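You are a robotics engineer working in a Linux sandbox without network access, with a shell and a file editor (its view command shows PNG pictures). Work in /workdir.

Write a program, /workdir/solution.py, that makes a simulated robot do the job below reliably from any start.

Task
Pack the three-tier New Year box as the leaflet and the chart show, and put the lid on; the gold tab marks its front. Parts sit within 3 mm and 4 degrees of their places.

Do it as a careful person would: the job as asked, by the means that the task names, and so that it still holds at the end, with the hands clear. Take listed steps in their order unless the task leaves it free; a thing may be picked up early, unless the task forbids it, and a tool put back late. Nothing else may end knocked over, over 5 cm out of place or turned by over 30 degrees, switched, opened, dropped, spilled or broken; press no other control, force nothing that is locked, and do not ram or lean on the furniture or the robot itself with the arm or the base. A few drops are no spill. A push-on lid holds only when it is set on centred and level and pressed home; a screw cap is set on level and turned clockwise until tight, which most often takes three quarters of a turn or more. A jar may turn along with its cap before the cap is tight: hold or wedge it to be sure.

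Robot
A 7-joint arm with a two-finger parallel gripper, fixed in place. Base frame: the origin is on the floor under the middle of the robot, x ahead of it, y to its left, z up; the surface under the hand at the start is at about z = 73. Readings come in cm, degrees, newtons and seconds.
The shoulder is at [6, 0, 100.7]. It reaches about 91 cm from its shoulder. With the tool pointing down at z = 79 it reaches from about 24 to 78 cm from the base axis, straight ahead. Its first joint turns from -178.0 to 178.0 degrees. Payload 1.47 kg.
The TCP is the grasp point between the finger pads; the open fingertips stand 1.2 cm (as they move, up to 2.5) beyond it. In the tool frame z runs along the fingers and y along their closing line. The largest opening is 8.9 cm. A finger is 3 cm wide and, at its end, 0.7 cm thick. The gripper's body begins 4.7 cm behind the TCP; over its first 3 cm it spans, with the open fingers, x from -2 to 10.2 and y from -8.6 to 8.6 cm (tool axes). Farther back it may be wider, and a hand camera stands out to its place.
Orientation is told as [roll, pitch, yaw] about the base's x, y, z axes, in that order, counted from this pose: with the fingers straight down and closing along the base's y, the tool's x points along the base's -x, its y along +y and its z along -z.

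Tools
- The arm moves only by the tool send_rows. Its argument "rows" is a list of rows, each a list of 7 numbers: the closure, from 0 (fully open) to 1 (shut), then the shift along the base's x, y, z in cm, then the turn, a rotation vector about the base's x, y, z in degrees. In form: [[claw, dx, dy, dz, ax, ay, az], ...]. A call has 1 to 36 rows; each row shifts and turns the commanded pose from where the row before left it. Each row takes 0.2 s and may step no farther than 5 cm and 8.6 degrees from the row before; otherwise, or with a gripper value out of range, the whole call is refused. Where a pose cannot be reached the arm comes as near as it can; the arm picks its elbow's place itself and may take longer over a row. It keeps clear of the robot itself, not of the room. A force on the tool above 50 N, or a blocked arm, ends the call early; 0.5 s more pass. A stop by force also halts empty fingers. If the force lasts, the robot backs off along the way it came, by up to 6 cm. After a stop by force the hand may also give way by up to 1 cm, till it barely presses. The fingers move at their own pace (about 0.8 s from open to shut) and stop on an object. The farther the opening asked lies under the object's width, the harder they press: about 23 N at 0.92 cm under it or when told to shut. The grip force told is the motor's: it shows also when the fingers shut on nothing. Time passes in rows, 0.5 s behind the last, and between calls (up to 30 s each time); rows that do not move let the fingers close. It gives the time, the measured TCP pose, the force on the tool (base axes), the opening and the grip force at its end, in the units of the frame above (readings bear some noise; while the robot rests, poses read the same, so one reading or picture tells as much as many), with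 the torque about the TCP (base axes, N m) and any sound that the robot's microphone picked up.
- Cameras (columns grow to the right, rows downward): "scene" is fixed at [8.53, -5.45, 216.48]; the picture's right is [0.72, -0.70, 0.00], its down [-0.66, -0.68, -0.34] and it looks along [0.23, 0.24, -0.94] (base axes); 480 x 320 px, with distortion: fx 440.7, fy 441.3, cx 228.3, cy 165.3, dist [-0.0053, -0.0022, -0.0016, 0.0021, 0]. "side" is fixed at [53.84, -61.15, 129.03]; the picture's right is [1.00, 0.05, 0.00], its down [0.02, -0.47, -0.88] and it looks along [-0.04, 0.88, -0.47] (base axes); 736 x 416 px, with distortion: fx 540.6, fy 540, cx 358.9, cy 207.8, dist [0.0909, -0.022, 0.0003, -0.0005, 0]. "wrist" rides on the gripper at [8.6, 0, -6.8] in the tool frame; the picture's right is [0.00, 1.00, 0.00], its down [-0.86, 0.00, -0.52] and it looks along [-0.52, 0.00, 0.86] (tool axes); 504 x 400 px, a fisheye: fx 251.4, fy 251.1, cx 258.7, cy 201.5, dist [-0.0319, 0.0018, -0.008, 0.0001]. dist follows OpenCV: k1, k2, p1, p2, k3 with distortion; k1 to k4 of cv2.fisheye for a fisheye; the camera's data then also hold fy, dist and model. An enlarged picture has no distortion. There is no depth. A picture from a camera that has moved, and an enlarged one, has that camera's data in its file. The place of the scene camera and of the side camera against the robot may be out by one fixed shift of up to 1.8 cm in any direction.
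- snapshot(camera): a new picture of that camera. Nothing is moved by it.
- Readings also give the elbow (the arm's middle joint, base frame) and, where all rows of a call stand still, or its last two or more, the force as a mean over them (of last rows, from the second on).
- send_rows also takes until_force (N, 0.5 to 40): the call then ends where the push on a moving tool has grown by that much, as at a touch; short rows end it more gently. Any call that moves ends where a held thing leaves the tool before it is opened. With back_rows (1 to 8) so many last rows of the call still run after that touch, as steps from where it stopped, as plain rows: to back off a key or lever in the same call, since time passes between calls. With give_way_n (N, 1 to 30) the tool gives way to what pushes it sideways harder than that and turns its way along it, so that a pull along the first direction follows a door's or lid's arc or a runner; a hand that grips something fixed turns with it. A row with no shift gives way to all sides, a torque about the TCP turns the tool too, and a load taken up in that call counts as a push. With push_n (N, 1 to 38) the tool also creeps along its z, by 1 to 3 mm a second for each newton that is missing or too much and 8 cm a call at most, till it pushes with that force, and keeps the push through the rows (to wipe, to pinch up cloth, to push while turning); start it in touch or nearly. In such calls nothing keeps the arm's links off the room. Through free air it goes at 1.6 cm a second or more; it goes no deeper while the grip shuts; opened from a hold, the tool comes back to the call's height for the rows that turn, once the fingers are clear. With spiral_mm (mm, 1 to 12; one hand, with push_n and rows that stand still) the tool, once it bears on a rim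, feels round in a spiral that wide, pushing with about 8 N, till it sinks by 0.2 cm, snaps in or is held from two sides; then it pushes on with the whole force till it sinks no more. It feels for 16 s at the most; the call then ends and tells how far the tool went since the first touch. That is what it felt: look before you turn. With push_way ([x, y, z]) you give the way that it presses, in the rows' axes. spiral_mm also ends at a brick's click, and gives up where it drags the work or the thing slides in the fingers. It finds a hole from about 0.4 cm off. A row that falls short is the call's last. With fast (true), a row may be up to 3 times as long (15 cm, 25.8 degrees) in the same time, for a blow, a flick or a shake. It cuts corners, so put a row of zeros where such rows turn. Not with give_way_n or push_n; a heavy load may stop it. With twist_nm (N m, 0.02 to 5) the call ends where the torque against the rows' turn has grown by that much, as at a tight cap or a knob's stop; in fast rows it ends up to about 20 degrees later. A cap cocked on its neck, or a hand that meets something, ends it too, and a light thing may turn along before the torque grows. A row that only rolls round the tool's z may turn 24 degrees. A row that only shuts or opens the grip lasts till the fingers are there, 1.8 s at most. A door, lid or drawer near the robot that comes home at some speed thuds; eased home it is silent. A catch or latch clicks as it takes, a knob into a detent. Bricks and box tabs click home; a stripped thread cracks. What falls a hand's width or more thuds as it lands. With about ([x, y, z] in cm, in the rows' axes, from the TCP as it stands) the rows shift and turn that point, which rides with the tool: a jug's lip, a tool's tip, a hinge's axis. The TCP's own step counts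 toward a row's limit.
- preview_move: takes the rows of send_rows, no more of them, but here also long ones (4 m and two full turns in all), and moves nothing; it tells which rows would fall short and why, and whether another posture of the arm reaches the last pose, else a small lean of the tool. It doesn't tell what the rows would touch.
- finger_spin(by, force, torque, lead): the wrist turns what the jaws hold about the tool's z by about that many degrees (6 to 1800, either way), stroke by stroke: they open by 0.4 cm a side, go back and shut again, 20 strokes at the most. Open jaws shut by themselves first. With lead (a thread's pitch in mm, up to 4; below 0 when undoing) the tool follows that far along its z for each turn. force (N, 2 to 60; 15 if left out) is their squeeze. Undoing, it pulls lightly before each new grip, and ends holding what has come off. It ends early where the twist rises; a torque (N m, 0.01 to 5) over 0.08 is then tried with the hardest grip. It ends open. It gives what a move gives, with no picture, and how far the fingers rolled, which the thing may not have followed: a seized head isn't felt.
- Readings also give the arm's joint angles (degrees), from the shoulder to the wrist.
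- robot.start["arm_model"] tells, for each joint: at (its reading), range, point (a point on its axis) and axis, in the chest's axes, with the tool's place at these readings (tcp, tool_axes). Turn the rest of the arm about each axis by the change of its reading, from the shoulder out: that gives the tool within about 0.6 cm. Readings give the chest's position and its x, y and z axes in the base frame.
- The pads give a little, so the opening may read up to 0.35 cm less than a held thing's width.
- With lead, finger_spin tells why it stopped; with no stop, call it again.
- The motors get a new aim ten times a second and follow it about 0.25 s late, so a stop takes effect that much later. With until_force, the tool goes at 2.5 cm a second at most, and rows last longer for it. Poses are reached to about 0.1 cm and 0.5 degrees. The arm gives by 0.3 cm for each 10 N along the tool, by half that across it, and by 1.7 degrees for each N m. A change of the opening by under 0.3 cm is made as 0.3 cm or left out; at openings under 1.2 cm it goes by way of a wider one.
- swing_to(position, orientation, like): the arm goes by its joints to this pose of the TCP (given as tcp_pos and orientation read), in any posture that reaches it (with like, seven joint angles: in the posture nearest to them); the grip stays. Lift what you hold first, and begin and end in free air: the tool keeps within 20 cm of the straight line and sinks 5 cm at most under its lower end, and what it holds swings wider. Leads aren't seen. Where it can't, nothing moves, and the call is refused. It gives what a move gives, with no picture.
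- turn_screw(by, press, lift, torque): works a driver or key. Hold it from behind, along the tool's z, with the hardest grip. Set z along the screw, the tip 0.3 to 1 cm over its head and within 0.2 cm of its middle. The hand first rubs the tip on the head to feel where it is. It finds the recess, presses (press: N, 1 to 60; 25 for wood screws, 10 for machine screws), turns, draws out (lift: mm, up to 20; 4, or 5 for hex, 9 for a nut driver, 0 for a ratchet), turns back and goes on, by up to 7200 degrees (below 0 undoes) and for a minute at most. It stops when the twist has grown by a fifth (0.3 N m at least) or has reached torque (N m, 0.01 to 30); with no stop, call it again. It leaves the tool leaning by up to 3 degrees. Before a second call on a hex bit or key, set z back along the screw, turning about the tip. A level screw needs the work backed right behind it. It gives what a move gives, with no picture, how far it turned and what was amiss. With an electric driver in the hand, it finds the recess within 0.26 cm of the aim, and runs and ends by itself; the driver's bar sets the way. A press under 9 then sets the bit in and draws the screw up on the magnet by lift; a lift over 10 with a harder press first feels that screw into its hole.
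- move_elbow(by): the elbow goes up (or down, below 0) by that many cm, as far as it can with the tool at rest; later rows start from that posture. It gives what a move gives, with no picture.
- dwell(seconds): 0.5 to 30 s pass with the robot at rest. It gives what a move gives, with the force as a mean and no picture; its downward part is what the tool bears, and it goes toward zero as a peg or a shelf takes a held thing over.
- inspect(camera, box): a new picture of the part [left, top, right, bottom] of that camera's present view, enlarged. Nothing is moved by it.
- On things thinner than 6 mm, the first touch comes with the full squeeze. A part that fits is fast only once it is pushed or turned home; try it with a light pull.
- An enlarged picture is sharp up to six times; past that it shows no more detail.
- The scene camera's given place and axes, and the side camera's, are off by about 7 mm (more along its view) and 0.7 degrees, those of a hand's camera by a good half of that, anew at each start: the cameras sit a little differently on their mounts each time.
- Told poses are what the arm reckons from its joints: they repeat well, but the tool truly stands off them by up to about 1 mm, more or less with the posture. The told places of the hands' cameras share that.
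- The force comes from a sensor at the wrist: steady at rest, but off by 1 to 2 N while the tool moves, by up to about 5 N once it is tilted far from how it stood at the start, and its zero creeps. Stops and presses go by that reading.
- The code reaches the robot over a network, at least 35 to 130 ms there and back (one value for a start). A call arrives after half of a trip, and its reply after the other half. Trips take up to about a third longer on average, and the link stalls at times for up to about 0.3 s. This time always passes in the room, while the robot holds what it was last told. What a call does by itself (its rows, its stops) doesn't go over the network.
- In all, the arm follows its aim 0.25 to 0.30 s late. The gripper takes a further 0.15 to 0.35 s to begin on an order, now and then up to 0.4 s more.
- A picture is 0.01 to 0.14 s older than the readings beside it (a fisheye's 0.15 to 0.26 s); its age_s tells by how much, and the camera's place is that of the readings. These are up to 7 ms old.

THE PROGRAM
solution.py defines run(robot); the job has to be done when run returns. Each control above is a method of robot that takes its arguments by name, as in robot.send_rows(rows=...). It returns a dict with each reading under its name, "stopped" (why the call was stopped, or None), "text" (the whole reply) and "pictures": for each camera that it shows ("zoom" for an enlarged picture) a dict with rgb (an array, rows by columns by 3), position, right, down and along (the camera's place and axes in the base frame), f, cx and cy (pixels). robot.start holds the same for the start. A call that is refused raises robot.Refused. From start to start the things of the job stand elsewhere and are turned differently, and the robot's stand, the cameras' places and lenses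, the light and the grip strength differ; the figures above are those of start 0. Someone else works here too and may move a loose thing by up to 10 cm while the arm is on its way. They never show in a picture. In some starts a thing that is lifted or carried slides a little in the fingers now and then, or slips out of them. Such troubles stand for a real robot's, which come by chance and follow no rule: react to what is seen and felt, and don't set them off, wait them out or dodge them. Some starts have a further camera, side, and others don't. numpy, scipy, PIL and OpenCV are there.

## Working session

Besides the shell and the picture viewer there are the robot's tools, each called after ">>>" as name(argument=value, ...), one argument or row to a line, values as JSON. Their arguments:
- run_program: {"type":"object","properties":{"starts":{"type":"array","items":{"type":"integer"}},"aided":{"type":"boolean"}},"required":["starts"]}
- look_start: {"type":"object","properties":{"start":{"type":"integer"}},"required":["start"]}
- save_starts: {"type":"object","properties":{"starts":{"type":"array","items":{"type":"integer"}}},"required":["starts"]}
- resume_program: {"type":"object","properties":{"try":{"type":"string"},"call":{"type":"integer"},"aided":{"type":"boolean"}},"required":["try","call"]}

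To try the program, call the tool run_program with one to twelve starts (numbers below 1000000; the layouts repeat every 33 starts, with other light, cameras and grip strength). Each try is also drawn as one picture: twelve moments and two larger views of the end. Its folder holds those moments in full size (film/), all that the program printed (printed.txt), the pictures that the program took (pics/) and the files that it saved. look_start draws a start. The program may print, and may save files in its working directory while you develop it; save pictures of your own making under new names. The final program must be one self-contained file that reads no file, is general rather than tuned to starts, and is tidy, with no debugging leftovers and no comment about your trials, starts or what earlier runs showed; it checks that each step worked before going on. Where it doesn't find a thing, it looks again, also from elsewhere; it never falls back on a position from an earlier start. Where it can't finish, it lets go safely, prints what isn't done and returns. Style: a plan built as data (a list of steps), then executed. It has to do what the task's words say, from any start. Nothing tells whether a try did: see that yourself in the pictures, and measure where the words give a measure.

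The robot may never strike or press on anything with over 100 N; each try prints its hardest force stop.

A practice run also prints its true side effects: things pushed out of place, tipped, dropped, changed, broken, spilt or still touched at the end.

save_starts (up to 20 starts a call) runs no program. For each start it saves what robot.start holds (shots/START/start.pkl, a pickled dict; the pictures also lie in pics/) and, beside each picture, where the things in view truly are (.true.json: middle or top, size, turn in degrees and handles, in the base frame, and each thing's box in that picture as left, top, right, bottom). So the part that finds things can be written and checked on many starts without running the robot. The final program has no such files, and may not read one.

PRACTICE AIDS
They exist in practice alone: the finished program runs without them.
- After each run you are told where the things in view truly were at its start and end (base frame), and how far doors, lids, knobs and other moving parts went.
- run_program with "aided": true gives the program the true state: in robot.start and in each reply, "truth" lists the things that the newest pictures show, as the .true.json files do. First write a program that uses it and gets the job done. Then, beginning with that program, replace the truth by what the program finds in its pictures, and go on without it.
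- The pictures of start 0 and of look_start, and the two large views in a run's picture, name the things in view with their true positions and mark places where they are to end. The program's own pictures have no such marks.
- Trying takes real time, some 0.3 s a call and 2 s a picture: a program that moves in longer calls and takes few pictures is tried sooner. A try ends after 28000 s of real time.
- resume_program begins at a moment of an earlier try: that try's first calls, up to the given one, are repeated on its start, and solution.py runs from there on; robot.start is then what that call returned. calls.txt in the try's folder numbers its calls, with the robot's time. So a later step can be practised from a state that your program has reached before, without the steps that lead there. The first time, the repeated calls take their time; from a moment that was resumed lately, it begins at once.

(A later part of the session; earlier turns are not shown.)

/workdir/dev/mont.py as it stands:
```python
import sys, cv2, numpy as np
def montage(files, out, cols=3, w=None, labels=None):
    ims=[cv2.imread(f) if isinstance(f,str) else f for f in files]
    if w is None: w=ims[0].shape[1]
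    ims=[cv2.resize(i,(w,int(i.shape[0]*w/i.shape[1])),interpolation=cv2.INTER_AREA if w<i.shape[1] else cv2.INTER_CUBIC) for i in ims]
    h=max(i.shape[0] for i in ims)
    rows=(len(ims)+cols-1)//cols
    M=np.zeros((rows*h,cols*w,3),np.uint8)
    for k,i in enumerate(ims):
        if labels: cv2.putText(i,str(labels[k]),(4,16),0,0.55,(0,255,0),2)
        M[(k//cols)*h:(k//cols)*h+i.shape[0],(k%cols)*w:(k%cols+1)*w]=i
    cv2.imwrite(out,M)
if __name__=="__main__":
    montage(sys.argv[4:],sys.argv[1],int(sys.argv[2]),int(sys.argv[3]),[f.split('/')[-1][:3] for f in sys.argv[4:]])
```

```bash
cd /workdir; cat src/80_packer.py src/90_plan.py; cat dev/build.sh dev/debug.py dev/harness.py dev/ed.py
```

```text
# ---------------------------------------------------------------- packing

FULL_HEIGHT = BottomTier.level + 2 * Tier.seat


class Packer:
    """Carries out the steps of the plan."""

    def __init__(self, robot):
        self.scene = Scene()
        self.hand = Hand(robot, self.scene)
        self.finder = Finder(self.hand)

    def find_parts(self):
        self.hand.square_up()
        self.finder.find_box()
        rack = Rack("rack")
        parts = [Tier("middle tier"), Tier("top tier"), Lid("lid"), rack, Tray("prawn tray")] + [Cup(food) for food in Cup.foods]
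        self.scene.parts.update({part.name: part for part in parts})
        self.finder.find(parts)
        self.scene.parts.update({part.name: part for part in rack.dividers()})
        self.scene.spread = [part.hull() for part in parts]
        self.scene.place_papers(yaw_of(rack.pose) + 90)

    def clear_round_box(self):
        """Brings out what would be out of the hand's reach beside the grown box."""
        for part in self.scene.others(None):
            if part.rough_grips and part not in self.scene.packed and not self.handy(part, part.pose):
                self.keep_trying(part, self.make_handy)

    def pack(self, name, x=0.0, y=0.0, yaw=0.0):
        part = self.scene.parts[name]
        places = [frame((x, y, part.seat), yaw=yaw + extra) for extra in range(0, 360, max(part.period, 90))]
        self.keep_trying(part, self.put_in, places)
        self.scene.packed.append(part)

    def keep_trying(self, part, action, *details):
        for attempt in range(8):
            try:
                return action(part, *details)
            except Trouble as trouble:
                print(f"{part.name}: {trouble}")
                self.recover(part, trouble)
        raise Trouble(f"too many goes at the {part.name}")

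    def recover(self, part, trouble):
        """Frees the hand after a trouble, and finds the part again if it is lost."""
        self.free_hand()
        if isinstance(trouble, NotThere):
            self.finder.find([part], self.source[:3, 3] if isinstance(trouble, Dropped) else part.position)

    def free_hand(self):
        hand = self.hand
        if hand.held:
            self.set_down(self.source)
        else:
            hand.let_go(hand.arm.gap + 0.6, self.scene.height() + 1.0)

    def handy(self, part, pose):
        """Whether a part at a pose stands level and can be gripped for packing, even once the box has grown."""
        return tilt_of(pose) < 6 and bool(self.scene.ways_to_grip(part, part.grips, self.scene.obstacles(part, FULL_HEIGHT), pose))

    def examine(self, part):
        """Measures a small part's height and lean from two sides."""
        obstacles = self.scene.obstacles(part)
        ways = self.scene.ways_to_grip(part, part.grips, obstacles) or self.scene.ways_to_grip(part, part.rough_grips, obstacles)
        if not ways:
            raise NotThere(f"there is no room to grip the {part.name}")
        hands = [stance @ grip.hand for cost, grip, stance in ways if cost < ways[0][0] + 2.5]
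        other = max(hands, key=lambda hand: min(angle_between(hand, hands[0]), 100.0))
        self.hand.arm.set_opening(ways[0][1].opening)
        views = [self.hand.look(within_reach(shifted(hand, UP * up)), part.hull(1.5)) for hand, up in ((other, 11), (hands[0], 7))]
        pose, support = part.measure(views)
        if support < part.sure:
            raise NotThere(f"the {part.name} is not where it was")
        part.pose = pose if tilt_of(pose) > 4 else frame(pose[:3, 3], yaw=yaw_of(pose))

    def take(self, part, grip, stance):
        part.pose = self.source = stance
        self.hand.take(part, grip)

    def set_down(self, pose):
        """Stands the held part at a place on the table or on the board."""
        hand, part = self.hand, self.hand.held
        goal = hand.holding(pose)
        hand.travel(within_reach(shifted(goal, UP * 4.5)))
        if not hand.settle(goal, 0.7 if isinstance(part, Divider) else 2.2):
            hand.lower(goal, 0.2, 3.0)
        hand.let_go(part.width + 1.2, part.hull()[:, 2].max() + 1.0)

    def make_handy(self, part):
        """Brings a part that is far off, aslant or hemmed in to a spare place."""
        self.examine(part)
        if self.handy(part, part.pose):
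            return
        obstacles = self.scene.obstacles(part)
        ways = self.scene.ways_to_grip(part, part.rough_grips, obstacles)
        if not ways:
            raise Trouble(f"there is no room to grip the {part.name}")
        _, grip, stance = ways[0]
        options = [(30 * busy + cost, pose) for busy, place in self.finder.spare_places(part) if self.handy(part, place)
                   for cost, _, pose in self.scene.ways_to_grip(part, [grip], obstacles, place)[:1]]
        if not options:
            raise Trouble(f"there is no spare place for the {part.name}")
        self.take(part, grip, stance)
        self.set_down(min(options, key=lambda option: option[0])[1])

    def put_in(self, part, places):
        """Takes a part to its place in the top tier; places holds the poses there that are as good as each other."""
        scene, tier = self.scene, self.scene.top_tier
        if part.rough_grips:
            self.examine(part)
            if tilt_of(part.pose) > 6 or not scene.ways_to_grip(part, part.grips, scene.obstacles(part)):
                self.make_handy(part)
                self.examine(part)
        options = []
        for cost, grip, stance in scene.ways_to_grip(part, part.grips, scene.obstacles(part))[:12]:
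            hands = [(tier.pose @ place @ part.slant @ grip.hand, place) for place in places]
            options += [(cost + scene.cost(hand, part.parting, np.zeros((0, 3))), grip, stance, place) for hand, place in hands]
        cost, grip, stance, place = min(options, key=lambda option: option[0], default=(math.inf,) * 4)
        if cost == math.inf:
            raise Trouble(f"there is no way to grip the {part.name}")
        self.take(part, grip, stance)
        self.insert(part, place)
        self.verify(part, place)

    def goal(self, place):
        """The hand pose in which the held part is at its place."""
        return self.hand.holding(self.scene.top_tier.pose @ place @ self.hand.held.slant)

    def hovering(self, place):
        goal = self.goal(place)
        return shifted(goal, UP * (self.scene.top_tier.position[2] + 1.2 - self.hand.body(goal)[:, 2].min()))

    def see_box(self, view):
        """Measures the top tier anew. Tells whether it is about where it was."""
        tier = self.scene.top_tier
        level = BottomTier.level + Tier.seat * (sum(isinstance(part, Tier) for part in self.scene.packed) - 1)
        pose, support = fit(tier, [view], frame((*tier.position[:2], level), yaw=yaw_of(tier.pose)), (0.4, 0.4, 0.15, 0, 0, 2))
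        if support > 0.5:
            self.scene.move_box(pose)
        return support > 0.5

    def aim(self, part, place):
        """Hovers over the box and measures it and the held part in one picture. Tells whether the box was there."""
        view = self.hand.look(backed(self.hovering(place), part.aside))
        if part.play:
            self.hand.see_held(view)
        return self.see_box(view.without(part.hull(0.15)))

    def seek_box(self):
        """Finds the box again after it has been shifted, looking past what the hand holds."""
        tier, hand, views = self.scene.top_tier, self.hand, []
        for roll in (-70, 70, 0):
            heading = azimuth(tier.position) - roll
            view = hand.look(within_reach(hand_at(tier.position + UP * 16, heading)))
            views.append(view.without(hand.held.hull(0.3)) if hand.held else view)
        guess = tier.matched(views, tier.pose, 12, range(-42, 43, 3))[1]
        pose, support = fit(tier, views, guess, (0.6, 0.6, 0, 0, 0, 4))
        if support < 0.5:
            raise Trouble("the box is not where it was")
        self.scene.move_box(pose)

    def insert(self, part, place):
        hand = self.hand
        for attempt in range(4):
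            if not self.aim(part, place):
                self.seek_box()
                continue
            hand.slide(self.hovering(place), 1.0)
            if hand.settle(self.goal(place), part.leeway, 3 + 3 * attempt):
                break
            hand.slide(raised(hand.pose, self.hovering(place)[2, 3]), 0.5)
        else:
            raise Trouble(f"the {part.name} does not go in")
        if part.press:
            hand.lower(shifted(hand.pose, -UP * 0.8), 0.1, part.press)
        hand.let_go(part.parting, max(self.scene.top_tier.position[2], part.hull()[:, 2].max()) + 1.0)

    def verify(self, part, place):
        """Checks by eye that a part sits at its place."""
        hand, tier = self.hand, self.scene.top_tier
        part.pose = tier.pose @ place
        heading = heading_and_lean(hand.pose)[0]
        height = max(tier.position[2], part.position[2]) + 9
        view = hand.look(within_reach(hand_at((*(part.position - 3 * toward(heading))[:2], height), heading)))
        if not part.aside:
            self.see_box(view)
            part.pose = tier.pose @ place
            view = hand.camera.close(part.hull(1.2))
        pose, support = part.refine(view)
        off = np.linalg.inv(tier.pose @ place) @ pose
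        print(f"{part.name}: off {np.round(off[:3, 3], 2)} turn {np.round(turn_of(off[:3, :3]), 1)} support {support:.2f}")
        part.pose = turned(pose, -yaw_of(place)) if isinstance(part, Tier) else pose
        if support < part.sure or (np.abs(off[:3, 3]) > part.tolerance).any():
            print("   FLAW")
# ---------------------------------------------------------------- the plan

# Places are in the box as seen from the gold tab: x to the right, y to the back.
LEFT, RIGHT, FRONT, BACK = -3.73, 3.73, -3.73, 3.73
DIAGONAL = 45

PLAN = [
    ("find the parts", Packer.find_parts, ()),
    ("bottom tier: divider from left to right", Packer.pack, ("first lower divider", 0, 0, 0)),
    ("bottom tier: divider from front to back", Packer.pack, ("first crossing divider", 0, 0, 90)),
    ("bottom tier: taro", Packer.pack, ("taro", LEFT, BACK, DIAGONAL)),
    ("bottom tier: carrot", Packer.pack, ("carrot", RIGHT, BACK, DIAGONAL)),
    ("bottom tier: lotus root", Packer.pack, ("lotus root", LEFT, FRONT, DIAGONAL)),
    ("bottom tier: kelp roll", Packer.pack, ("kelp roll", RIGHT, FRONT, DIAGONAL)),
    ("make room round the box", Packer.clear_round_box, ()),
    ("middle tier on", Packer.pack, ("middle tier",)),
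    ("middle tier: divider from left to right", Packer.pack, ("second lower divider", 0, 0, 0)),
    ("middle tier: divider from front to back", Packer.pack, ("second crossing divider", 0, 0, 90)),
    ("middle tier: black beans", Packer.pack, ("black bean", LEFT, BACK, DIAGONAL)),
    ("middle tier: chestnuts", Packer.pack, ("chestnut", RIGHT, BACK, DIAGONAL)),
    ("middle tier: green beans", Packer.pack, ("green bean", LEFT, FRONT, DIAGONAL)),
    ("middle tier: salmon roe", Packer.pack, ("salmon roe", RIGHT, FRONT, DIAGONAL)),
    ("top tier on", Packer.pack, ("top tier",)),
    ("top tier: divider from left to right", Packer.pack, ("third lower divider", 0, 0, 0)),
    ("top tier: short divider in the front half", Packer.pack, ("short divider", 0, -3.2, 90)),
    ("top tier: prawns", Packer.pack, ("prawn tray", 0, BACK, 0)),
    ("top tier: fish cake", Packer.pack, ("fish cake", LEFT, FRONT, DIAGONAL)),
    ("top tier: egg roll", Packer.pack, ("egg roll", RIGHT, FRONT, DIAGONAL)),
    ("lid on", Packer.pack, ("lid",)),
]


def run(robot):
    packer = Packer(robot)
    for index, (title, action, details) in enumerate(PLAN):
        try:
            action(packer, *details)
        except Trouble as trouble:
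            print(f"Stopped: {trouble}. Not done: " + "; ".join(title for title, _, _ in PLAN[index:]))
            break
        print("done:", title)
    packer.free_hand()
#!/bin/bash
# usage: build.sh [extra files]; always appends the harness
cd /workdir; (for f in src/*.py "$@"; do cat $f; echo; echo; done; cat dev/harness.py) > solution.py; python3 -m py_compile solution.py
# ---- development prints
np.set_printoptions(precision=2, suppress=True, linewidth=200)
_fit0 = fit
_DBG = []
def _call(): return len(_REC.log) - 1 if _REC else -1
def _wrap(cls, name):
    f = cls.__dict__[name]
    def g(self, *a, **k):
        old = self.pose.copy(); pose, sup = r = f(self, *a, **k); d = np.linalg.inv(old) @ pose
        print(f"   [{_call()}] {name} {type(self).__name__} {self.name}: at {pose[:3,3]} yaw {yaw_of(pose):.1f} tilt {tilt_of(pose):.1f} d {d[:3,3]} sup {sup:.2f}")
        _REC.log[-1][2].setdefault("dbg", []).append((name, type(self).__name__, self.name, old, pose, sup))
        return r
    setattr(cls, name, g)
for _c in (Part, Rack, Cup, Tray):
    for _n in ("measure", "refine"):
        if _n in _c.__dict__: _wrap(_c, _n)
def fit(part, views, guess, freedom, *a):
    pose, sup = _fit0(part, views, guess, freedom, *a)
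    import sys as _s; who = _s._getframe(1).f_code.co_name
    if who in ("see_held", "see_box"):
        d = np.linalg.inv(guess) @ pose
        print(f"   [{_call()}] {who} {part.name}: at {pose[:3,3]} yaw {yaw_of(pose):.2f} d {d[:3,3]} {turn_of(d[:3,:3])} sup {sup:.2f}")
        _REC.log[-1][2].setdefault("dbg", []).append((who, type(part).__name__, part.name, guess, pose, sup))
    return pose, sup
_cal0 = calibrate
def calibrate(camera, part, views):
    s = _cal0(camera, part, views); print(f"   [{_call()}] calibrate {s:.2f} {camera.error} {part.position} {yaw_of(part.pose):.1f}")
    _REC.log[-1][2]["camera_error"] = camera.error.copy(); return s
_lower0 = Hand.lower
def _lower(self, goal, pace, force):
    r = _lower0(self, goal, pace, force); d = np.linalg.inv(goal) @ self.pose
    print(f"   [{_call()}] lower f{force}: {r:.2f} over; side {d[:2,3]} {turn_of(d[:3,:3])} F {self.arm.force} M {self.arm.moment} roll {polar(goal)[3]:.0f} {'STOP' if self.arm.stopped else ''}")
    return r
Hand.lower = _lower
_unl0 = Cup.unlikeness
def _unl(self, view):
    u = _unl0(self, view); print("      ", [(k, round(v, 2)) for k, v in sorted(u.items(), key=lambda e: e[1])[:2]]); return u
Cup.unlikeness = _unl


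# ======================= development harness =======================
import pickle as _pickle, time as _time, traceback as _tb
class _Rec:
    def __init__(s, robot):
        s._r = robot; s.Refused = robot.Refused; s.start = robot.start; s.log = []; s._add("start", {}, robot.start)
    def _add(s, name, kw, r):
        r = dict(r); r["pictures"] = {k: {a: b for a, b in v.items() if a != "rgb"} for k, v in (r.get("pictures") or {}).items()}
        s.log.append((name, kw, r))
    def __getattr__(s, name):
        f = getattr(s._r, name)
        def call(**kw):
            try: r = f(**kw)
            except s.Refused as e:
                s.log.append((name, kw, {"refused": str(e)})); print(f"   [{len(s.log)-1}] {name} REFUSED {e}"); raise
            s._add(name, kw, r)
            if r.get("stopped") and "as was asked" not in r["stopped"]: print(f"   [{len(s.log)-1}] {name} stopped: {r['stopped']} at {r.get('tcp_pos')} F {r.get('contact_force')} M {r.get('moment')}")
            for k in r:
                if 'sound' in k or 'heard' in k: print(f"   [{len(s.log)-1}] {k}: {r[k]}")
            return r
        return call
_run = run
_REC = None
def run(robot):
    global _REC
    _REC = rec = _Rec(robot); t = _time.time()
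    try: _run(rec)
    except BaseException:
        _tb.print_exc(); raise
    finally:
        _pickle.dump(rec.log, open("log.pkl", "wb")); print("real time %.0f s, cpu %.0f s, %d calls" % (_time.time() - t, _time.process_time(), len(rec.log)))
        print("\n" * 2500)
def sub(f, a, b):
    f='/workdir/src/'+f
    s=open(f).read(); assert s.count(a)>=1, (f,a); open(f,'w').write(s.replace(a,b,1))
```

```bash
cd /workdir; for s in 0 2 4 5 7 8 10 13 14 17 20 22; do echo "=== $s"; grep -v '^$' runs/016_start$s/printed.txt | grep -B1 "FLAW" | grep -v "^--"; grep -v '^$' runs/016_start$s/printed.txt | grep "Stopped\|: the\|: there\|: not\|tray: off\|real time" | cut -c1-170; done
```

```text
=== 0
first lower divider: the first lower divider does not go in
first lower divider: the fingers did not get hold of the first lower divider
first lower divider: the fingers did not get hold of the first lower divider
first lower divider: the fingers did not get hold of the first lower divider
first lower divider: the fingers did not get hold of the first lower divider
first lower divider: the fingers did not get hold of the first lower divider
first lower divider: the fingers did not get hold of the first lower divider
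first lower divider: the fingers did not get hold of the first lower divider
Stopped: too many goes at the first lower divider. Not done: bottom tier: divider from left to right; bottom tier: divider from front to back; bottom tier: taro; bottom t
real time 384 s, cpu 21 s, 225 calls
=== 2
prawn tray: off [-0.   -0.02  0.17] turn [-0.   0.  -0.1] support 0.94
lid: the arm fell short of its goal
real time 921 s, cpu 46 s, 506 calls
=== 4
carrot: the carrot is not where it was
lotus root: the lotus root is not where it was
second crossing divider: the second crossing divider does not go in
second crossing divider: the fingers did not get hold of the second crossing divider
second crossing divider: the fingers did not get hold of the second crossing divider
   [406] send_rows stopped: stopped in row 21: the held thing left the tool; the commanded pose is now the measured one at [53.18, 5.47, 90.91] F [-0.4, 0.2, -0.4] M [-0.
second crossing divider: the second crossing divider slipped out of the fingers
Stopped: not found: second crossing divider. Not done: middle tier: divider from front to back; middle tier: black beans; middle tier: chestnuts; middle tier: green beans
real time 801 s, cpu 40 s, 501 calls
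=== 5
lotus root: the lotus root is not where it was
lotus root: the lotus root is not where it was
lotus root: the lotus root is not where it was
lotus root: the lotus root is not where it was
lotus root: the lotus root is not where it was
lotus root: the lotus root is not where it was
lotus root: the lotus root is not where it was
lotus root: the lotus root is not where it was
Stopped: too many goes at the lotus root. Not done: bottom tier: lotus root; bottom tier: kelp roll; make room round the box; middle tier on; middle tier: divider from le
real time 389 s, cpu 32 s, 234 calls
=== 7
kelp roll: the kelp roll is not where it was
kelp roll: the kelp roll is not where it was
kelp roll: the kelp roll is not where it was
kelp roll: the kelp roll is not where it was
kelp roll: the kelp roll is not where it was
kelp roll: the kelp roll is not where it was
kelp roll: the kelp roll is not where it was
kelp roll: the kelp roll is not where it was
Stopped: too many goes at the kelp roll. Not done: bottom tier: kelp roll; make room round the box; middle tier on; middle tier: divider from left to right; middle tier: 
real time 471 s, cpu 38 s, 287 calls
=== 8
fish cake: the fish cake is not where it was
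prawn tray: the prawn tray is not where it was
prawn tray: off [-0.02 -0.01  0.04] turn [-0.   0.  -0.3] support 0.85
real time 931 s, cpu 49 s, 514 calls
=== 10
kelp roll: the kelp roll is not where it was
kelp roll: the kelp roll is not where it was
green bean: the green bean is not where it was
prawn tray: off [ 0.15 -0.06  0.11] turn [-0.   0.  -0.1] support 0.89
real time 918 s, cpu 49 s, 505 calls
=== 13
taro: the taro is not where it was
salmon roe: the salmon roe is not where it was
prawn tray: off [ 0.07 -0.18  0.09] turn [ 0.  -0.   0.8] support 0.82
lid: the arm fell short of its goal
real time 1090 s, cpu 56 s, 604 calls
=== 14
kelp roll: the kelp roll is not where it was
   [204] send_rows stopped: stopped in row 6: the held thing left the tool; the commanded pose is now the measured one at [45.76, -26.14, 85.82] F [-0.1, -0.3, 0.4] M [0.
kelp roll: the kelp roll slipped out of the fingers
chestnut: the chestnut is not where it was
   [403] send_rows stopped: stopped in row 21: the held thing left the tool; the commanded pose is now the measured one at [47.22, 8.5, 97.51] F [-0.1, 0.4, 0.4] M [-0.07
short divider: the short divider slipped out of the fingers
Stopped: not found: short divider. Not done: top tier: short divider in the front half; top tier: prawns; top tier: fish cake; top tier: egg roll; lid on
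real time 833 s, cpu 41 s, 488 calls
=== 17
prawn tray: off [0.07 0.03 0.09] turn [-0.  -0.   0.1] support 0.79
real time 908 s, cpu 48 s, 506 calls
=== 20
carrot: there is no room to grip the carrot
carrot: there is no room to grip the carrot
carrot: there is no room to grip the carrot
carrot: the carrot is not where it was
prawn tray: off [-0.01 -0.02  0.08] turn [-0.  -0.  -0.6] support 0.84
lid: the arm fell short of its goal
lid: the arm fell short of its goal
lid: the arm fell short of its goal
lid: the arm fell short of its goal
real time 1018 s, cpu 52 s, 582 calls
=== 22
prawn tray: the prawn tray is not where it was
prawn tray: the prawn tray is not where it was
prawn tray: the prawn tray is not where it was
prawn tray: the prawn tray is not where it was
prawn tray: off [0.09 0.04 0.11] turn [-0.  -0.   0.3] support 0.90
lid: the lid is not where it was
real time 973 s, cpu 50 s, 538 calls
```

```bash
cd /workdir; grep -v '^$' runs/016_start0/printed.txt | cut -c1-200 | sed -n '1,200p' | grep -n "" | sed -n '30,110p'
```

```text
30:   [86] see_held first lower divider: at [44.93 31.87 84.92] yaw 127.92 d [ 0.08 -0.03  0.2 ] [-0.   -0.02 -0.31] sup 1.00
31:   [86] see_box bottom tier: at [44.95 31.92 79.97] yaw 128.16 d [ 0.04  0.01 -0.03] [ 0.    0.   -0.03] sup 0.99
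32:   [88] lower f3.0: 5.55 over; side [ 0.02 -0.  ] [ 0.    0.42 -0.37] F [ 0.3  0.2 -0.3] M [-0.03  0.02  0.01] roll -91 STOP
33:   [90] lower f3.0: 5.48 over; side [-0.    0.03] [-0.    0.02 -0.37] F [0.  0.1 0.5] M [0.03 0.06 0.01] roll -91 STOP
34:   [92] lower f3.0: 3.46 over; side [0.02 0.  ] [-0.1  -0.18 -0.07] F [ 1.2  0.8 -0.6] M [0.02 0.01 0.02] roll -91 STOP
35:   [96] see_held first lower divider: at [44.95 31.85 84.89] yaw 128.20 d [-0.03  0.01  0.16] [-0.   -0.02 -0.02] sup 1.00
36:   [96] see_box bottom tier: at [44.95 31.87 80.  ] yaw 127.94 d [-0.04  0.03 -0.  ] [ 0.    0.   -0.22] sup 1.00
37:   [98] lower f3.0: 5.63 over; side [0.03 0.01] [ 0.   -0.17  0.23] F [ 0.1 -0.1  0.3] M [0.02 0.05 0.01] roll -91 STOP
38:   [100] lower f3.0: 5.45 over; side [-0.07  0.04] [-0.1   0.13  0.13] F [ 0.3  0.1 -0.1] M [-0.02  0.05  0.  ] roll -91 STOP
39:   [102] lower f3.0: 5.25 over; side [0.02 0.07] [-0.2   0.03 -0.37] F [ 0.1  0.1 -0.2] M [-0.01  0.02 -0.01] roll -91 STOP
40:   [104] lower f3.0: 5.02 over; side [-0.01  0.01] [-0.1  -0.07  0.13] F [ 0.1  0.  -0.3] M [0.01 0.02 0.  ] roll -91 STOP
41:   [106] lower f3.0: 4.80 over; side [ 0.04 -0.1 ] [ 0.   -0.07  0.13] F [ 0.3  0.1 -0.2] M [-0.02  0.04  0.  ] roll -91 STOP
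42:   [108] lower f3.0: 4.63 over; side [-0.04 -0.05] [-0.1  -0.07 -0.07] F [ 0.1  0.1 -0.1] M [ 0.    0.02 -0.01] roll -91 STOP
43:   [112] see_held first lower divider: at [45.04 31.76 85.3 ] yaw 127.95 d [-0.22  0.    0.45] [-0.   -0.07  0.05] sup 1.00
44:   [112] see_box bottom tier: at [44.97 31.88 79.99] yaw 127.87 d [ 0.   -0.02 -0.01] [ 0.    0.   -0.07] sup 0.99
45:   [114] lower f3.0: 4.79 over; side [-0.08  0.04] [-0.1   0.4  -0.08] F [ 0.4  0.1 -0.2] M [-0.01  0.05  0.  ] roll -90 STOP
46:   [116] lower f3.0: 4.61 over; side [ 0.01 -0.01] [-0.2  -0.1  -0.08] F [ 0.3  0.4 -0.2] M [-0.06  0.04  0.  ] roll -90 STOP
47:   [118] lower f3.0: 4.36 over; side [-0.05  0.03] [ 0.3   0.2  -0.18] F [ 0.3  0.2 -0.2] M [-0.02  0.05  0.  ] roll -90 STOP
48:   [120] lower f3.0: 4.36 over; side [ 0.07 -0.07] [ 0.2  -0.3   0.32] F [0.1 0.2 0.1] M [-0.01  0.04  0.01] roll -90 STOP
49:   [122] lower f3.0: 4.16 over; side [ 0.01 -0.01] [-0.1   0.4  -0.18] F [0.1 0.1 0. ] M [-0.02  0.02  0.  ] roll -90 STOP
50:   [124] lower f3.0: 3.90 over; side [-0.04 -0.02] [-0.2   0.3  -0.28] F [ 0.2  0.2 -0.1] M [-0.03  0.02  0.  ] roll -90 STOP
51:   [126] lower f3.0: 3.94 over; side [ 0.01 -0.05] [-0.3  -0.1  -0.18] F [0.3 0.3 0.1] M [-0.02  0.04 -0.01] roll -90 STOP
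52:   [128] lower f3.0: 3.75 over; side [-0.08  0.01] [0.3  0.4  0.22] F [ 0.1 -0.6  1.2] M [0.06 0.09 0.05] roll -90 STOP
53:   [130] lower f3.0: 3.83 over; side [-0.02  0.03] [ 0.2  -0.2  -0.28] F [ 0.1 -0.3  0.4] M [0.   0.02 0.02] roll -90 STOP
54:   [134] see_held first lower divider: at [44.95 31.97 85.22] yaw 127.50 d [0.04 0.01 0.38] [ 0.   -0.05 -0.05] sup 0.37
55:   [134] see_box bottom tier: at [44.94 31.86 79.99] yaw 127.87 d [ 0.    0.03 -0.01] [ 0.  0. -0.] sup 0.99
56:   [136] lower f3.0: 3.82 over; side [0.01 0.01] [ 0.2  -0.1  -0.18] F [0.2 0.1 0.7] M [ 0.04  0.05 -0.01] roll -90 STOP
57:   [138] lower f3.0: 3.78 over; side [ 0.04 -0.03] [-0.3  -0.2   0.22] F [ 0.1  0.2 -0.4] M [-0.02  0.04  0.  ] roll -90 STOP
58:   [140] lower f3.0: 3.60 over; side [ 0.02 -0.03] [0.2  0.4  0.22] F [ 0.3 -0.2  0.7] M [0.03 0.06 0.02] roll -90 STOP
59:   [142] lower f3.0: 3.63 over; side [-0.04  0.02] [ 0.2  -0.1  -0.28] F [ 0.3 -0.4  0.8] M [0.02 0.08 0.03] roll -90 STOP
60:   [144] lower f3.0: 3.51 over; side [-0.01  0.01] [-0.1  -0.2   0.02] F [ 0.2  0.2 -0.1] M [-0.03  0.02 -0.01] roll -90 STOP
61:   [146] lower f3.0: 3.41 over; side [-0.01 -0.01] [-0.1  -0.1   0.02] F [ 0.4 -0.1  0.2] M [-0.01  0.05  0.  ] roll -90 STOP
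62:   [148] lower f3.0: 3.36 over; side [-0.07 -0.01] [-0.    0.4  -0.08] F [ 0.3 -0.2  0.2] M [0.   0.06 0.01] roll -90 STOP
63:   [150] lower f3.0: 3.39 over; side [-0.    0.01] [-0.1  -0.1   0.02] F [ 0.4 -0.1  0. ] M [0.02 0.06 0.  ] roll -90 STOP
64:   [152] lower f3.0: 3.36 over; side [0.03 0.03] [-0.1  -0.1   0.02] F [ 0.2  0.1 -0.2] M [-0.01  0.03  0.  ] roll -90 STOP
65:   [154] lower f3.0: 3.29 over; side [-0.    0.06] [ 0.1   0.4  -0.18] F [ 0.3  0.1 -0.1] M [-0.01  0.06  0.  ] roll -90 STOP
66:   [156] lower f3.0: 3.16 over; side [0.   0.07] [-0.   -0.   -0.08] F [0.1 0.4 0.8] M [-0.07  0.03  0.  ] roll -90 STOP
67:   [158] lower f3.0: 3.17 over; side [-0.02  0.05] [ 0.1   0.1  -0.08] F [ 0.4 -0.2  0.5] M [0.   0.07 0.01] roll -90 STOP
68:first lower divider: the first lower divider does not go in
69:   [162] lower f3.0: 3.99 over; side [ 0.02 -0.04] [0.1  0.2  0.05] F [0.  0.4 0.6] M [-0.03  0.01  0.  ] roll -53 STOP
70:   [164] lower f3.0: 3.94 over; side [ 0.04 -0.02] [-0.   -0.3   0.05] F [0.1 0.3 0.5] M [-0.03  0.    0.  ] roll -53 STOP
71:   [166] lower f3.0: 2.94 over; side [-0.01  0.03] [0.1  0.2  0.05] F [0.1 0.1 0.6] M [-0.04  0.04 -0.01] roll -53 STOP
72:   [168] lower f3.0: 2.94 over; side [-0.07  0.02] [0.1  0.2  0.05] F [0.  0.2 0.6] M [-0.06  0.01 -0.02] roll -53 STOP
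73:   [170] lower f3.0: 2.87 over; side [0.09 0.02] [-0.   -0.3  -0.05] F [0.4 0.4 0.6] M [-0.04  0.03  0.01] roll -53 STOP
74:   [172] lower f3.0: 2.85 over; side [-0.04  0.03] [-0.   -0.3   0.05] F [0.3 0.1 0.1] M [-0.02  0.03 -0.01] roll -53 STOP
75:   [174] lower f3.0: 2.86 over; side [ 0.02 -0.02] [0.1  0.2  0.05] F [0.2 0.1 0.4] M [-0.06  0.04 -0.01] roll -53 STOP
76:   [176] lower f3.0: 2.86 over; side [ 0.01 -0.05] [0.1  0.2  0.05] F [0.5 0.1 0.7] M [-0.03  0.06 -0.01] roll -53 STOP
77:   [178] lower f3.0: 2.31 over; side [-0.07  0.02] [-0.5  -0.3   0.05] F [0.3 0.1 0.2] M [-0.05  0.03 -0.01] roll -53 STOP
78:   [182] refine Divider first lower divider: at [17.5  59.8  79.64] yaw 131.0 tilt 0.6 d [ 0.23 -0.08 -0.06] sup 0.82
79:   [183] lower f4.0: -0.03 over; side [-0.05 -0.04] [ 0.2  -0.3   0.15] F [0.3 0.3 0.3] M [-0.04  0.05 -0.01] roll -53 
80:first lower divider: the fingers did not get hold of the first lower divider
81:   [188] refine Divider first lower divider: at [17.49 59.83 79.58] yaw 131.0 tilt 0.6 d [ 0.03 -0.01 -0.06] sup 0.82
82:   [189] lower f4.0: -0.05 over; side [0.01 0.01] [ 0.   -0.1   0.16] F [0.3 0.2 0.3] M [-0.02  0.05  0.  ] roll -53 
83:first lower divider: the fingers did not get hold of the first lower divider
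84:   [194] refine Divider first lower divider: at [17.45 59.83 79.52] yaw 131.0 tilt 0.6 d [ 0.02  0.03 -0.06] sup 0.80
85:   [195] lower f4.0: -0.10 over; side [-0.03 -0.  ] [ 0.   -0.1   0.17] F [0.2 0.2 0.1] M [-0.01  0.03  0.  ] roll -53 
86:first lower divider: the fingers did not get hold of the first lower divider
87:   [200] refine Divider first lower divider: at [17.46 59.83 79.46] yaw 131.0 tilt 0.6 d [-0.01 -0.01 -0.06] sup 0.82
88:   [201] lower f4.0: 0.07 over; side [-0.04  0.02] [ 0.   -0.1  -0.35] F [0.2 0.2 0.2] M [-0.02  0.02  0.  ] roll -53 
89:first lower divider: the fingers did not get hold of the first lower divider
90:   [206] refine Divider first lower divider: at [17.46 59.85 79.41] yaw 131.0 tilt 0.6 d [ 0.01 -0.01 -0.06] sup 0.81
91:   [207] lower f4.0: -0.04 over; side [-0.03  0.  ] [ 0.   -0.1   0.17] F [0.1 0.1 0.1] M [0.   0.02 0.  ] roll -53 
92:first lower divider: the fingers did not get hold of the first lower divider
93:   [212] refine Divider first lower divider: at [17.44 59.84 79.36] yaw 131.0 tilt 0.6 d [ 0.01  0.02 -0.05] sup 0.82
94:   [213] lower f4.0: 0.08 over; side [-0.05  0.01] [ 0.   -0.2   0.18] F [0.1 0.3 0.1] M [-0.04  0.01  0.  ] roll -53 
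95:first lower divider: the fingers did not get hold of the first lower divider
96:   [218] refine Divider first lower divider: at [17.48 59.82 79.3 ] yaw 131.0 tilt 0.6 d [-0.04 -0.02 -0.05] sup 0.87
97:   [219] lower f4.0: -0.16 over; side [-0.02  0.  ] [ 0.   -0.1  -0.31] F [0.2 0.3 0. ] M [-0.03  0.02  0.  ] roll -53 
98:first lower divider: the fingers did not get hold of the first lower divider
99:Stopped: too many goes at the first lower divider. Not done: bottom tier: divider from left to right; bottom tier: divider from front to back; bottom tier: taro; bottom tier: carrot; bottom tier: lotu
100:real time 384 s, cpu 21 s, 225 calls
```

```bash
cd /workdir; grep -v '^$' runs/016_start0/printed.txt | cut -c1-200 | sed -n '1,32p' | grep -v "^       "; cat dev/t21.py dev/show.py dev/off.py dev/data.py; ls runs/016_start0
```

```text
   [49] calibrate 0.96 [-0.18  0.41 -0.13  0.29  0.72  0.32] [44.98 31.9  80.  ] 38.2
   [51] measure Tier : at [24.77 42.1  78.82] yaw 41.0 tilt 0.3 d [-0.07 -0.23  0.02] sup 1.00
   [53] measure Tier : at [41.58 57.35 78.76] yaw 45.4 tilt 0.2 d [-0.05  0.08 -0.04] sup 1.00
   [55] measure Lid : at [28.28 74.26 73.95] yaw 60.6 tilt 0.4 d [-0.01 -0.13 -0.2 ] sup 0.92
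   [57] measure Rack : at [11.89 54.67 77.4 ] yaw -48.9 tilt 0.0 d [0.26 0.05 0.  ] sup 0.90
   [59] measure Tray : at [65.36 -3.49 75.81] yaw 99.8 tilt 10.2 d [-0.06  0.07 -0.39] sup 0.97
   [61] measure Cup : at [53.   15.41 76.33] yaw 0.1 tilt 7.3 d [-0.17 -0.17  0.23] sup 0.89
   [63] measure Cup : at [83.58 23.12 75.42] yaw 0.0 tilt 0.7 d [ 0.16  0.04 -0.68] sup 0.90
   [65] measure Cup : at [51.42  5.48 75.41] yaw 0.0 tilt 2.4 d [-0.   -0.1  -0.69] sup 0.82
   [67] measure Cup : at [33.24 22.61 75.58] yaw 0.0 tilt 0.3 d [-0.18 -0.22 -0.52] sup 0.83
   [69] measure Cup : at [55.58 44.9  75.53] yaw 0.0 tilt 1.8 d [-0.09 -0.18 -0.57] sup 0.78
   [71] measure Cup : at [74.91 14.92 76.25] yaw -0.1 tilt 16.5 d [-0.01  0.09  0.15] sup 0.88
   [73] measure Cup : at [79.95  0.14 76.16] yaw 0.9 tilt 18.0 d [ 0.03 -0.19  0.06] sup 0.61
   [75] measure Cup : at [71.11 33.16 75.38] yaw 0.0 tilt 0.5 d [-0.06 -0.17 -0.72] sup 0.90
   [77] measure Cup : at [40.7  11.07 75.35] yaw -0.0 tilt 2.1 d [-0.22 -0.26 -0.75] sup 0.77
   [79] measure Cup : at [82.16  7.09 76.3 ] yaw 0.0 tilt 0.3 d [-0.01  0.01  0.2 ] sup 0.90
done: find the parts
   [81] refine Divider first lower divider: at [17.61 59.6  77.51] yaw 131.0 tilt 0.0 d [-0.06 -0.05  0.11] sup 0.95
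   [82] lower f4.0: -0.10 over; side [0.02 0.03] [ 0.1  -0.1   0.03] F [0.  0.2 0. ] M [-0.03 -0.01  0.  ] roll -53 
   [86] see_held first lower divider: at [44.93 31.87 84.92] yaw 127.92 d [ 0.08 -0.03  0.2 ] [-0.   -0.02 -0.31] sup 1.00
   [86] see_box bottom tier: at [44.95 31.92 79.97] yaw 128.16 d [ 0.04  0.01 -0.03] [ 0.    0.   -0.03] sup 0.99
   [88] lower f3.0: 5.55 over; side [ 0.02 -0.  ] [ 0.    0.42 -0.37] F [ 0.3  0.2 -0.3] M [-0.03  0.02  0.01] roll -91 STOP
from off import *
np.set_printoptions(precision=2,suppress=True,linewidth=200)
def dbg(run):
    V,L=views_of(run); cam=V[0].camera
    cam.error=[r['camera_error'] for n,k,r in L if 'camera_error' in r][-1]
    return {v.call:v for v in V},L
def draw(v,part,p,im=None):
    im=bgr(v.rgb) if im is None else im
    for e in part.edges(carry(np.linalg.inv(p),v.eye)):
        for u in v.project(carry(p,e.points)): cv2.circle(im,tuple(np.round(u*16).astype(int)),12,(255,255,0),-1,cv2.LINE_AA,4)
    return im
if __name__=='__main__':
  ims=[]
  for run in ('015_start1','015_start9'):
    V,L=dbg('/workdir/runs/'+run)
    for k,(n,kw,r) in enumerate(L):
        for who,kind,name,old,pose,sup in r.get('dbg',[]):
            if 'Divider' in kind and k<390:
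                P=globals()[kind](name,old); p,s=fit(P,[V[k]],old,P.play if who=='see_held' else P.freedom); d=np.linalg.inv(old)@p
                print(run,k,who,name,p[:3,3],'d',d[:3,3],turn_of(d[:3,:3]),'%.2f'%s,'was',(np.linalg.inv(old)@pose)[:3,3])
                if run[-1]=='9' and k in (77,82,90,110,369,374): ims.append(draw(V[k],P,p))
  montage(ims,'/workdir/view/m.png',3,520)
import sys; from data import *; from mont import montage
run=glob.glob(f'/workdir/runs/{sys.argv[1]}*')[0]; L=load(run); cols=int(sys.argv[2]); w=int(sys.argv[3])
ks=[]
for a in sys.argv[4:]:
    if '-' in a: lo,hi=map(int,a.split('-')); ks+=list(range(lo,min(hi+1,len(L))))
    else: ks.append(int(a))
ks=[k for k in ks if L[k][0] in('snapshot','inspect')]
montage([list(L[k][2]['pictures'].values())[0]['file'] for k in ks],'/workdir/view/m.png',cols,w,ks)
"""offline helpers: exec the sources, build Views from logs"""
import sys, glob, types
sys.path.insert(0, '/workdir/dev')
from data import *
from mont import montage
for f in sorted(glob.glob('/workdir/src/*.py')): exec(compile(open(f).read(), f, 'exec'))
class FakeRobot:
    def __init__(s, run, L):
        s.start = dict(L[0][2]); s.start['pictures'] = {k: dict(v, rgb=cv2.imread(f'{run}/pics/000_{k}.png')[..., ::-1].copy()) for k, v in s.start['pictures'].items()}
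def views_of(run, which=None):
    L = load(run); rb = FakeRobot(run, L); arm = Arm(rb); cam = Camera(rb, arm); out = []
    for k, (name, kw, r) in enumerate(L):
        if 'tcp_pos' in r and name != 'start': arm.read(r)
        if name in ('snapshot', 'inspect') and 'pictures' in r and (which is None or k in which):
            v = View(with_rgb(list(r['pictures'].values())[0]), arm.pose, arm.gap, cam); v.call = k; out.append(v)
    return out, L
def bgr(a): return np.ascontiguousarray(np.clip(a, 0, 255).astype(np.uint8)[..., ::-1]) if a.ndim == 3 else cv2.cvtColor(np.clip(a, 0, 255).astype(np.uint8), cv2.COLOR_GRAY2BGR)
def tagged(s, batch='014'):
    """views of a collection run, with the camera calibrated"""
    run=f'/workdir/runs/{batch}_start{s}'; V,L=views_of(run); cam=V[0].camera
    for v in V: v.tag=L[v.call][2].get('tag'); v.truth=L[v.call][2].get('truth') or []
    C=[v for v in V if v.tag=='calib']; C=C[1:] if s==10 else C
    t=[x for x in C[-1].truth if 'footed' in x['name']][0]
    bot=Tier('b',frame(np.r_[t['centre'][:2],80]-toward(t['yaw']-90)*0.4,yaw=t['yaw']))
    f=f'{run}/calib.pkl'
    if os.path.exists(f): cam.error,bot.pose=pickle.load(open(f,'rb'))
    else: calibrate(cam,bot,C); pickle.dump((cam.error,bot.pose),open(f,'wb'))
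    return V,L,bot
S12=[0,2,4,5,7,8,10,13,14,17,20,22]
import glob, pickle, cv2, numpy as np, json, os
def load(run):
    """log with rgb put back: list of (name, kw, reply)"""
    L = pickle.load(open(f'{run}/log.pkl', 'rb'))
    files = sorted(f for f in glob.glob(f'{run}/pics/*.png') if not os.path.basename(f).startswith('000_'))
    k = 0
    for name, kw, r in L:
        if name in ('snapshot', 'inspect') and 'pictures' in r:
            for p in r['pictures'].values():
                p['file'] = files[k]; k += 1
    return L
def with_rgb(p):
    p = dict(p); p['rgb'] = cv2.imread(p['file'])[..., ::-1].copy(); return p
def survey_run(s): return glob.glob(f'/workdir/runs/01[12]_start{s}')[0]
def things(L):
    out = {}
    for name, kw, r in L:
        t = r.get('truth')
        if not t: continue
        for x in (t if isinstance(t, list) else t.get('things', [])):
            out[(x['name'], tuple(np.round(x['centre'], 0)))] = x
    return list(out.values())
calls.txt
film
film.png
log.pkl
pics
printed.txt
solution.py
```

```bash
cd /workdir/dev; python3 show.py 016_start0 3 600 81 86 96 112 134 182
```

```text
(no output)
```

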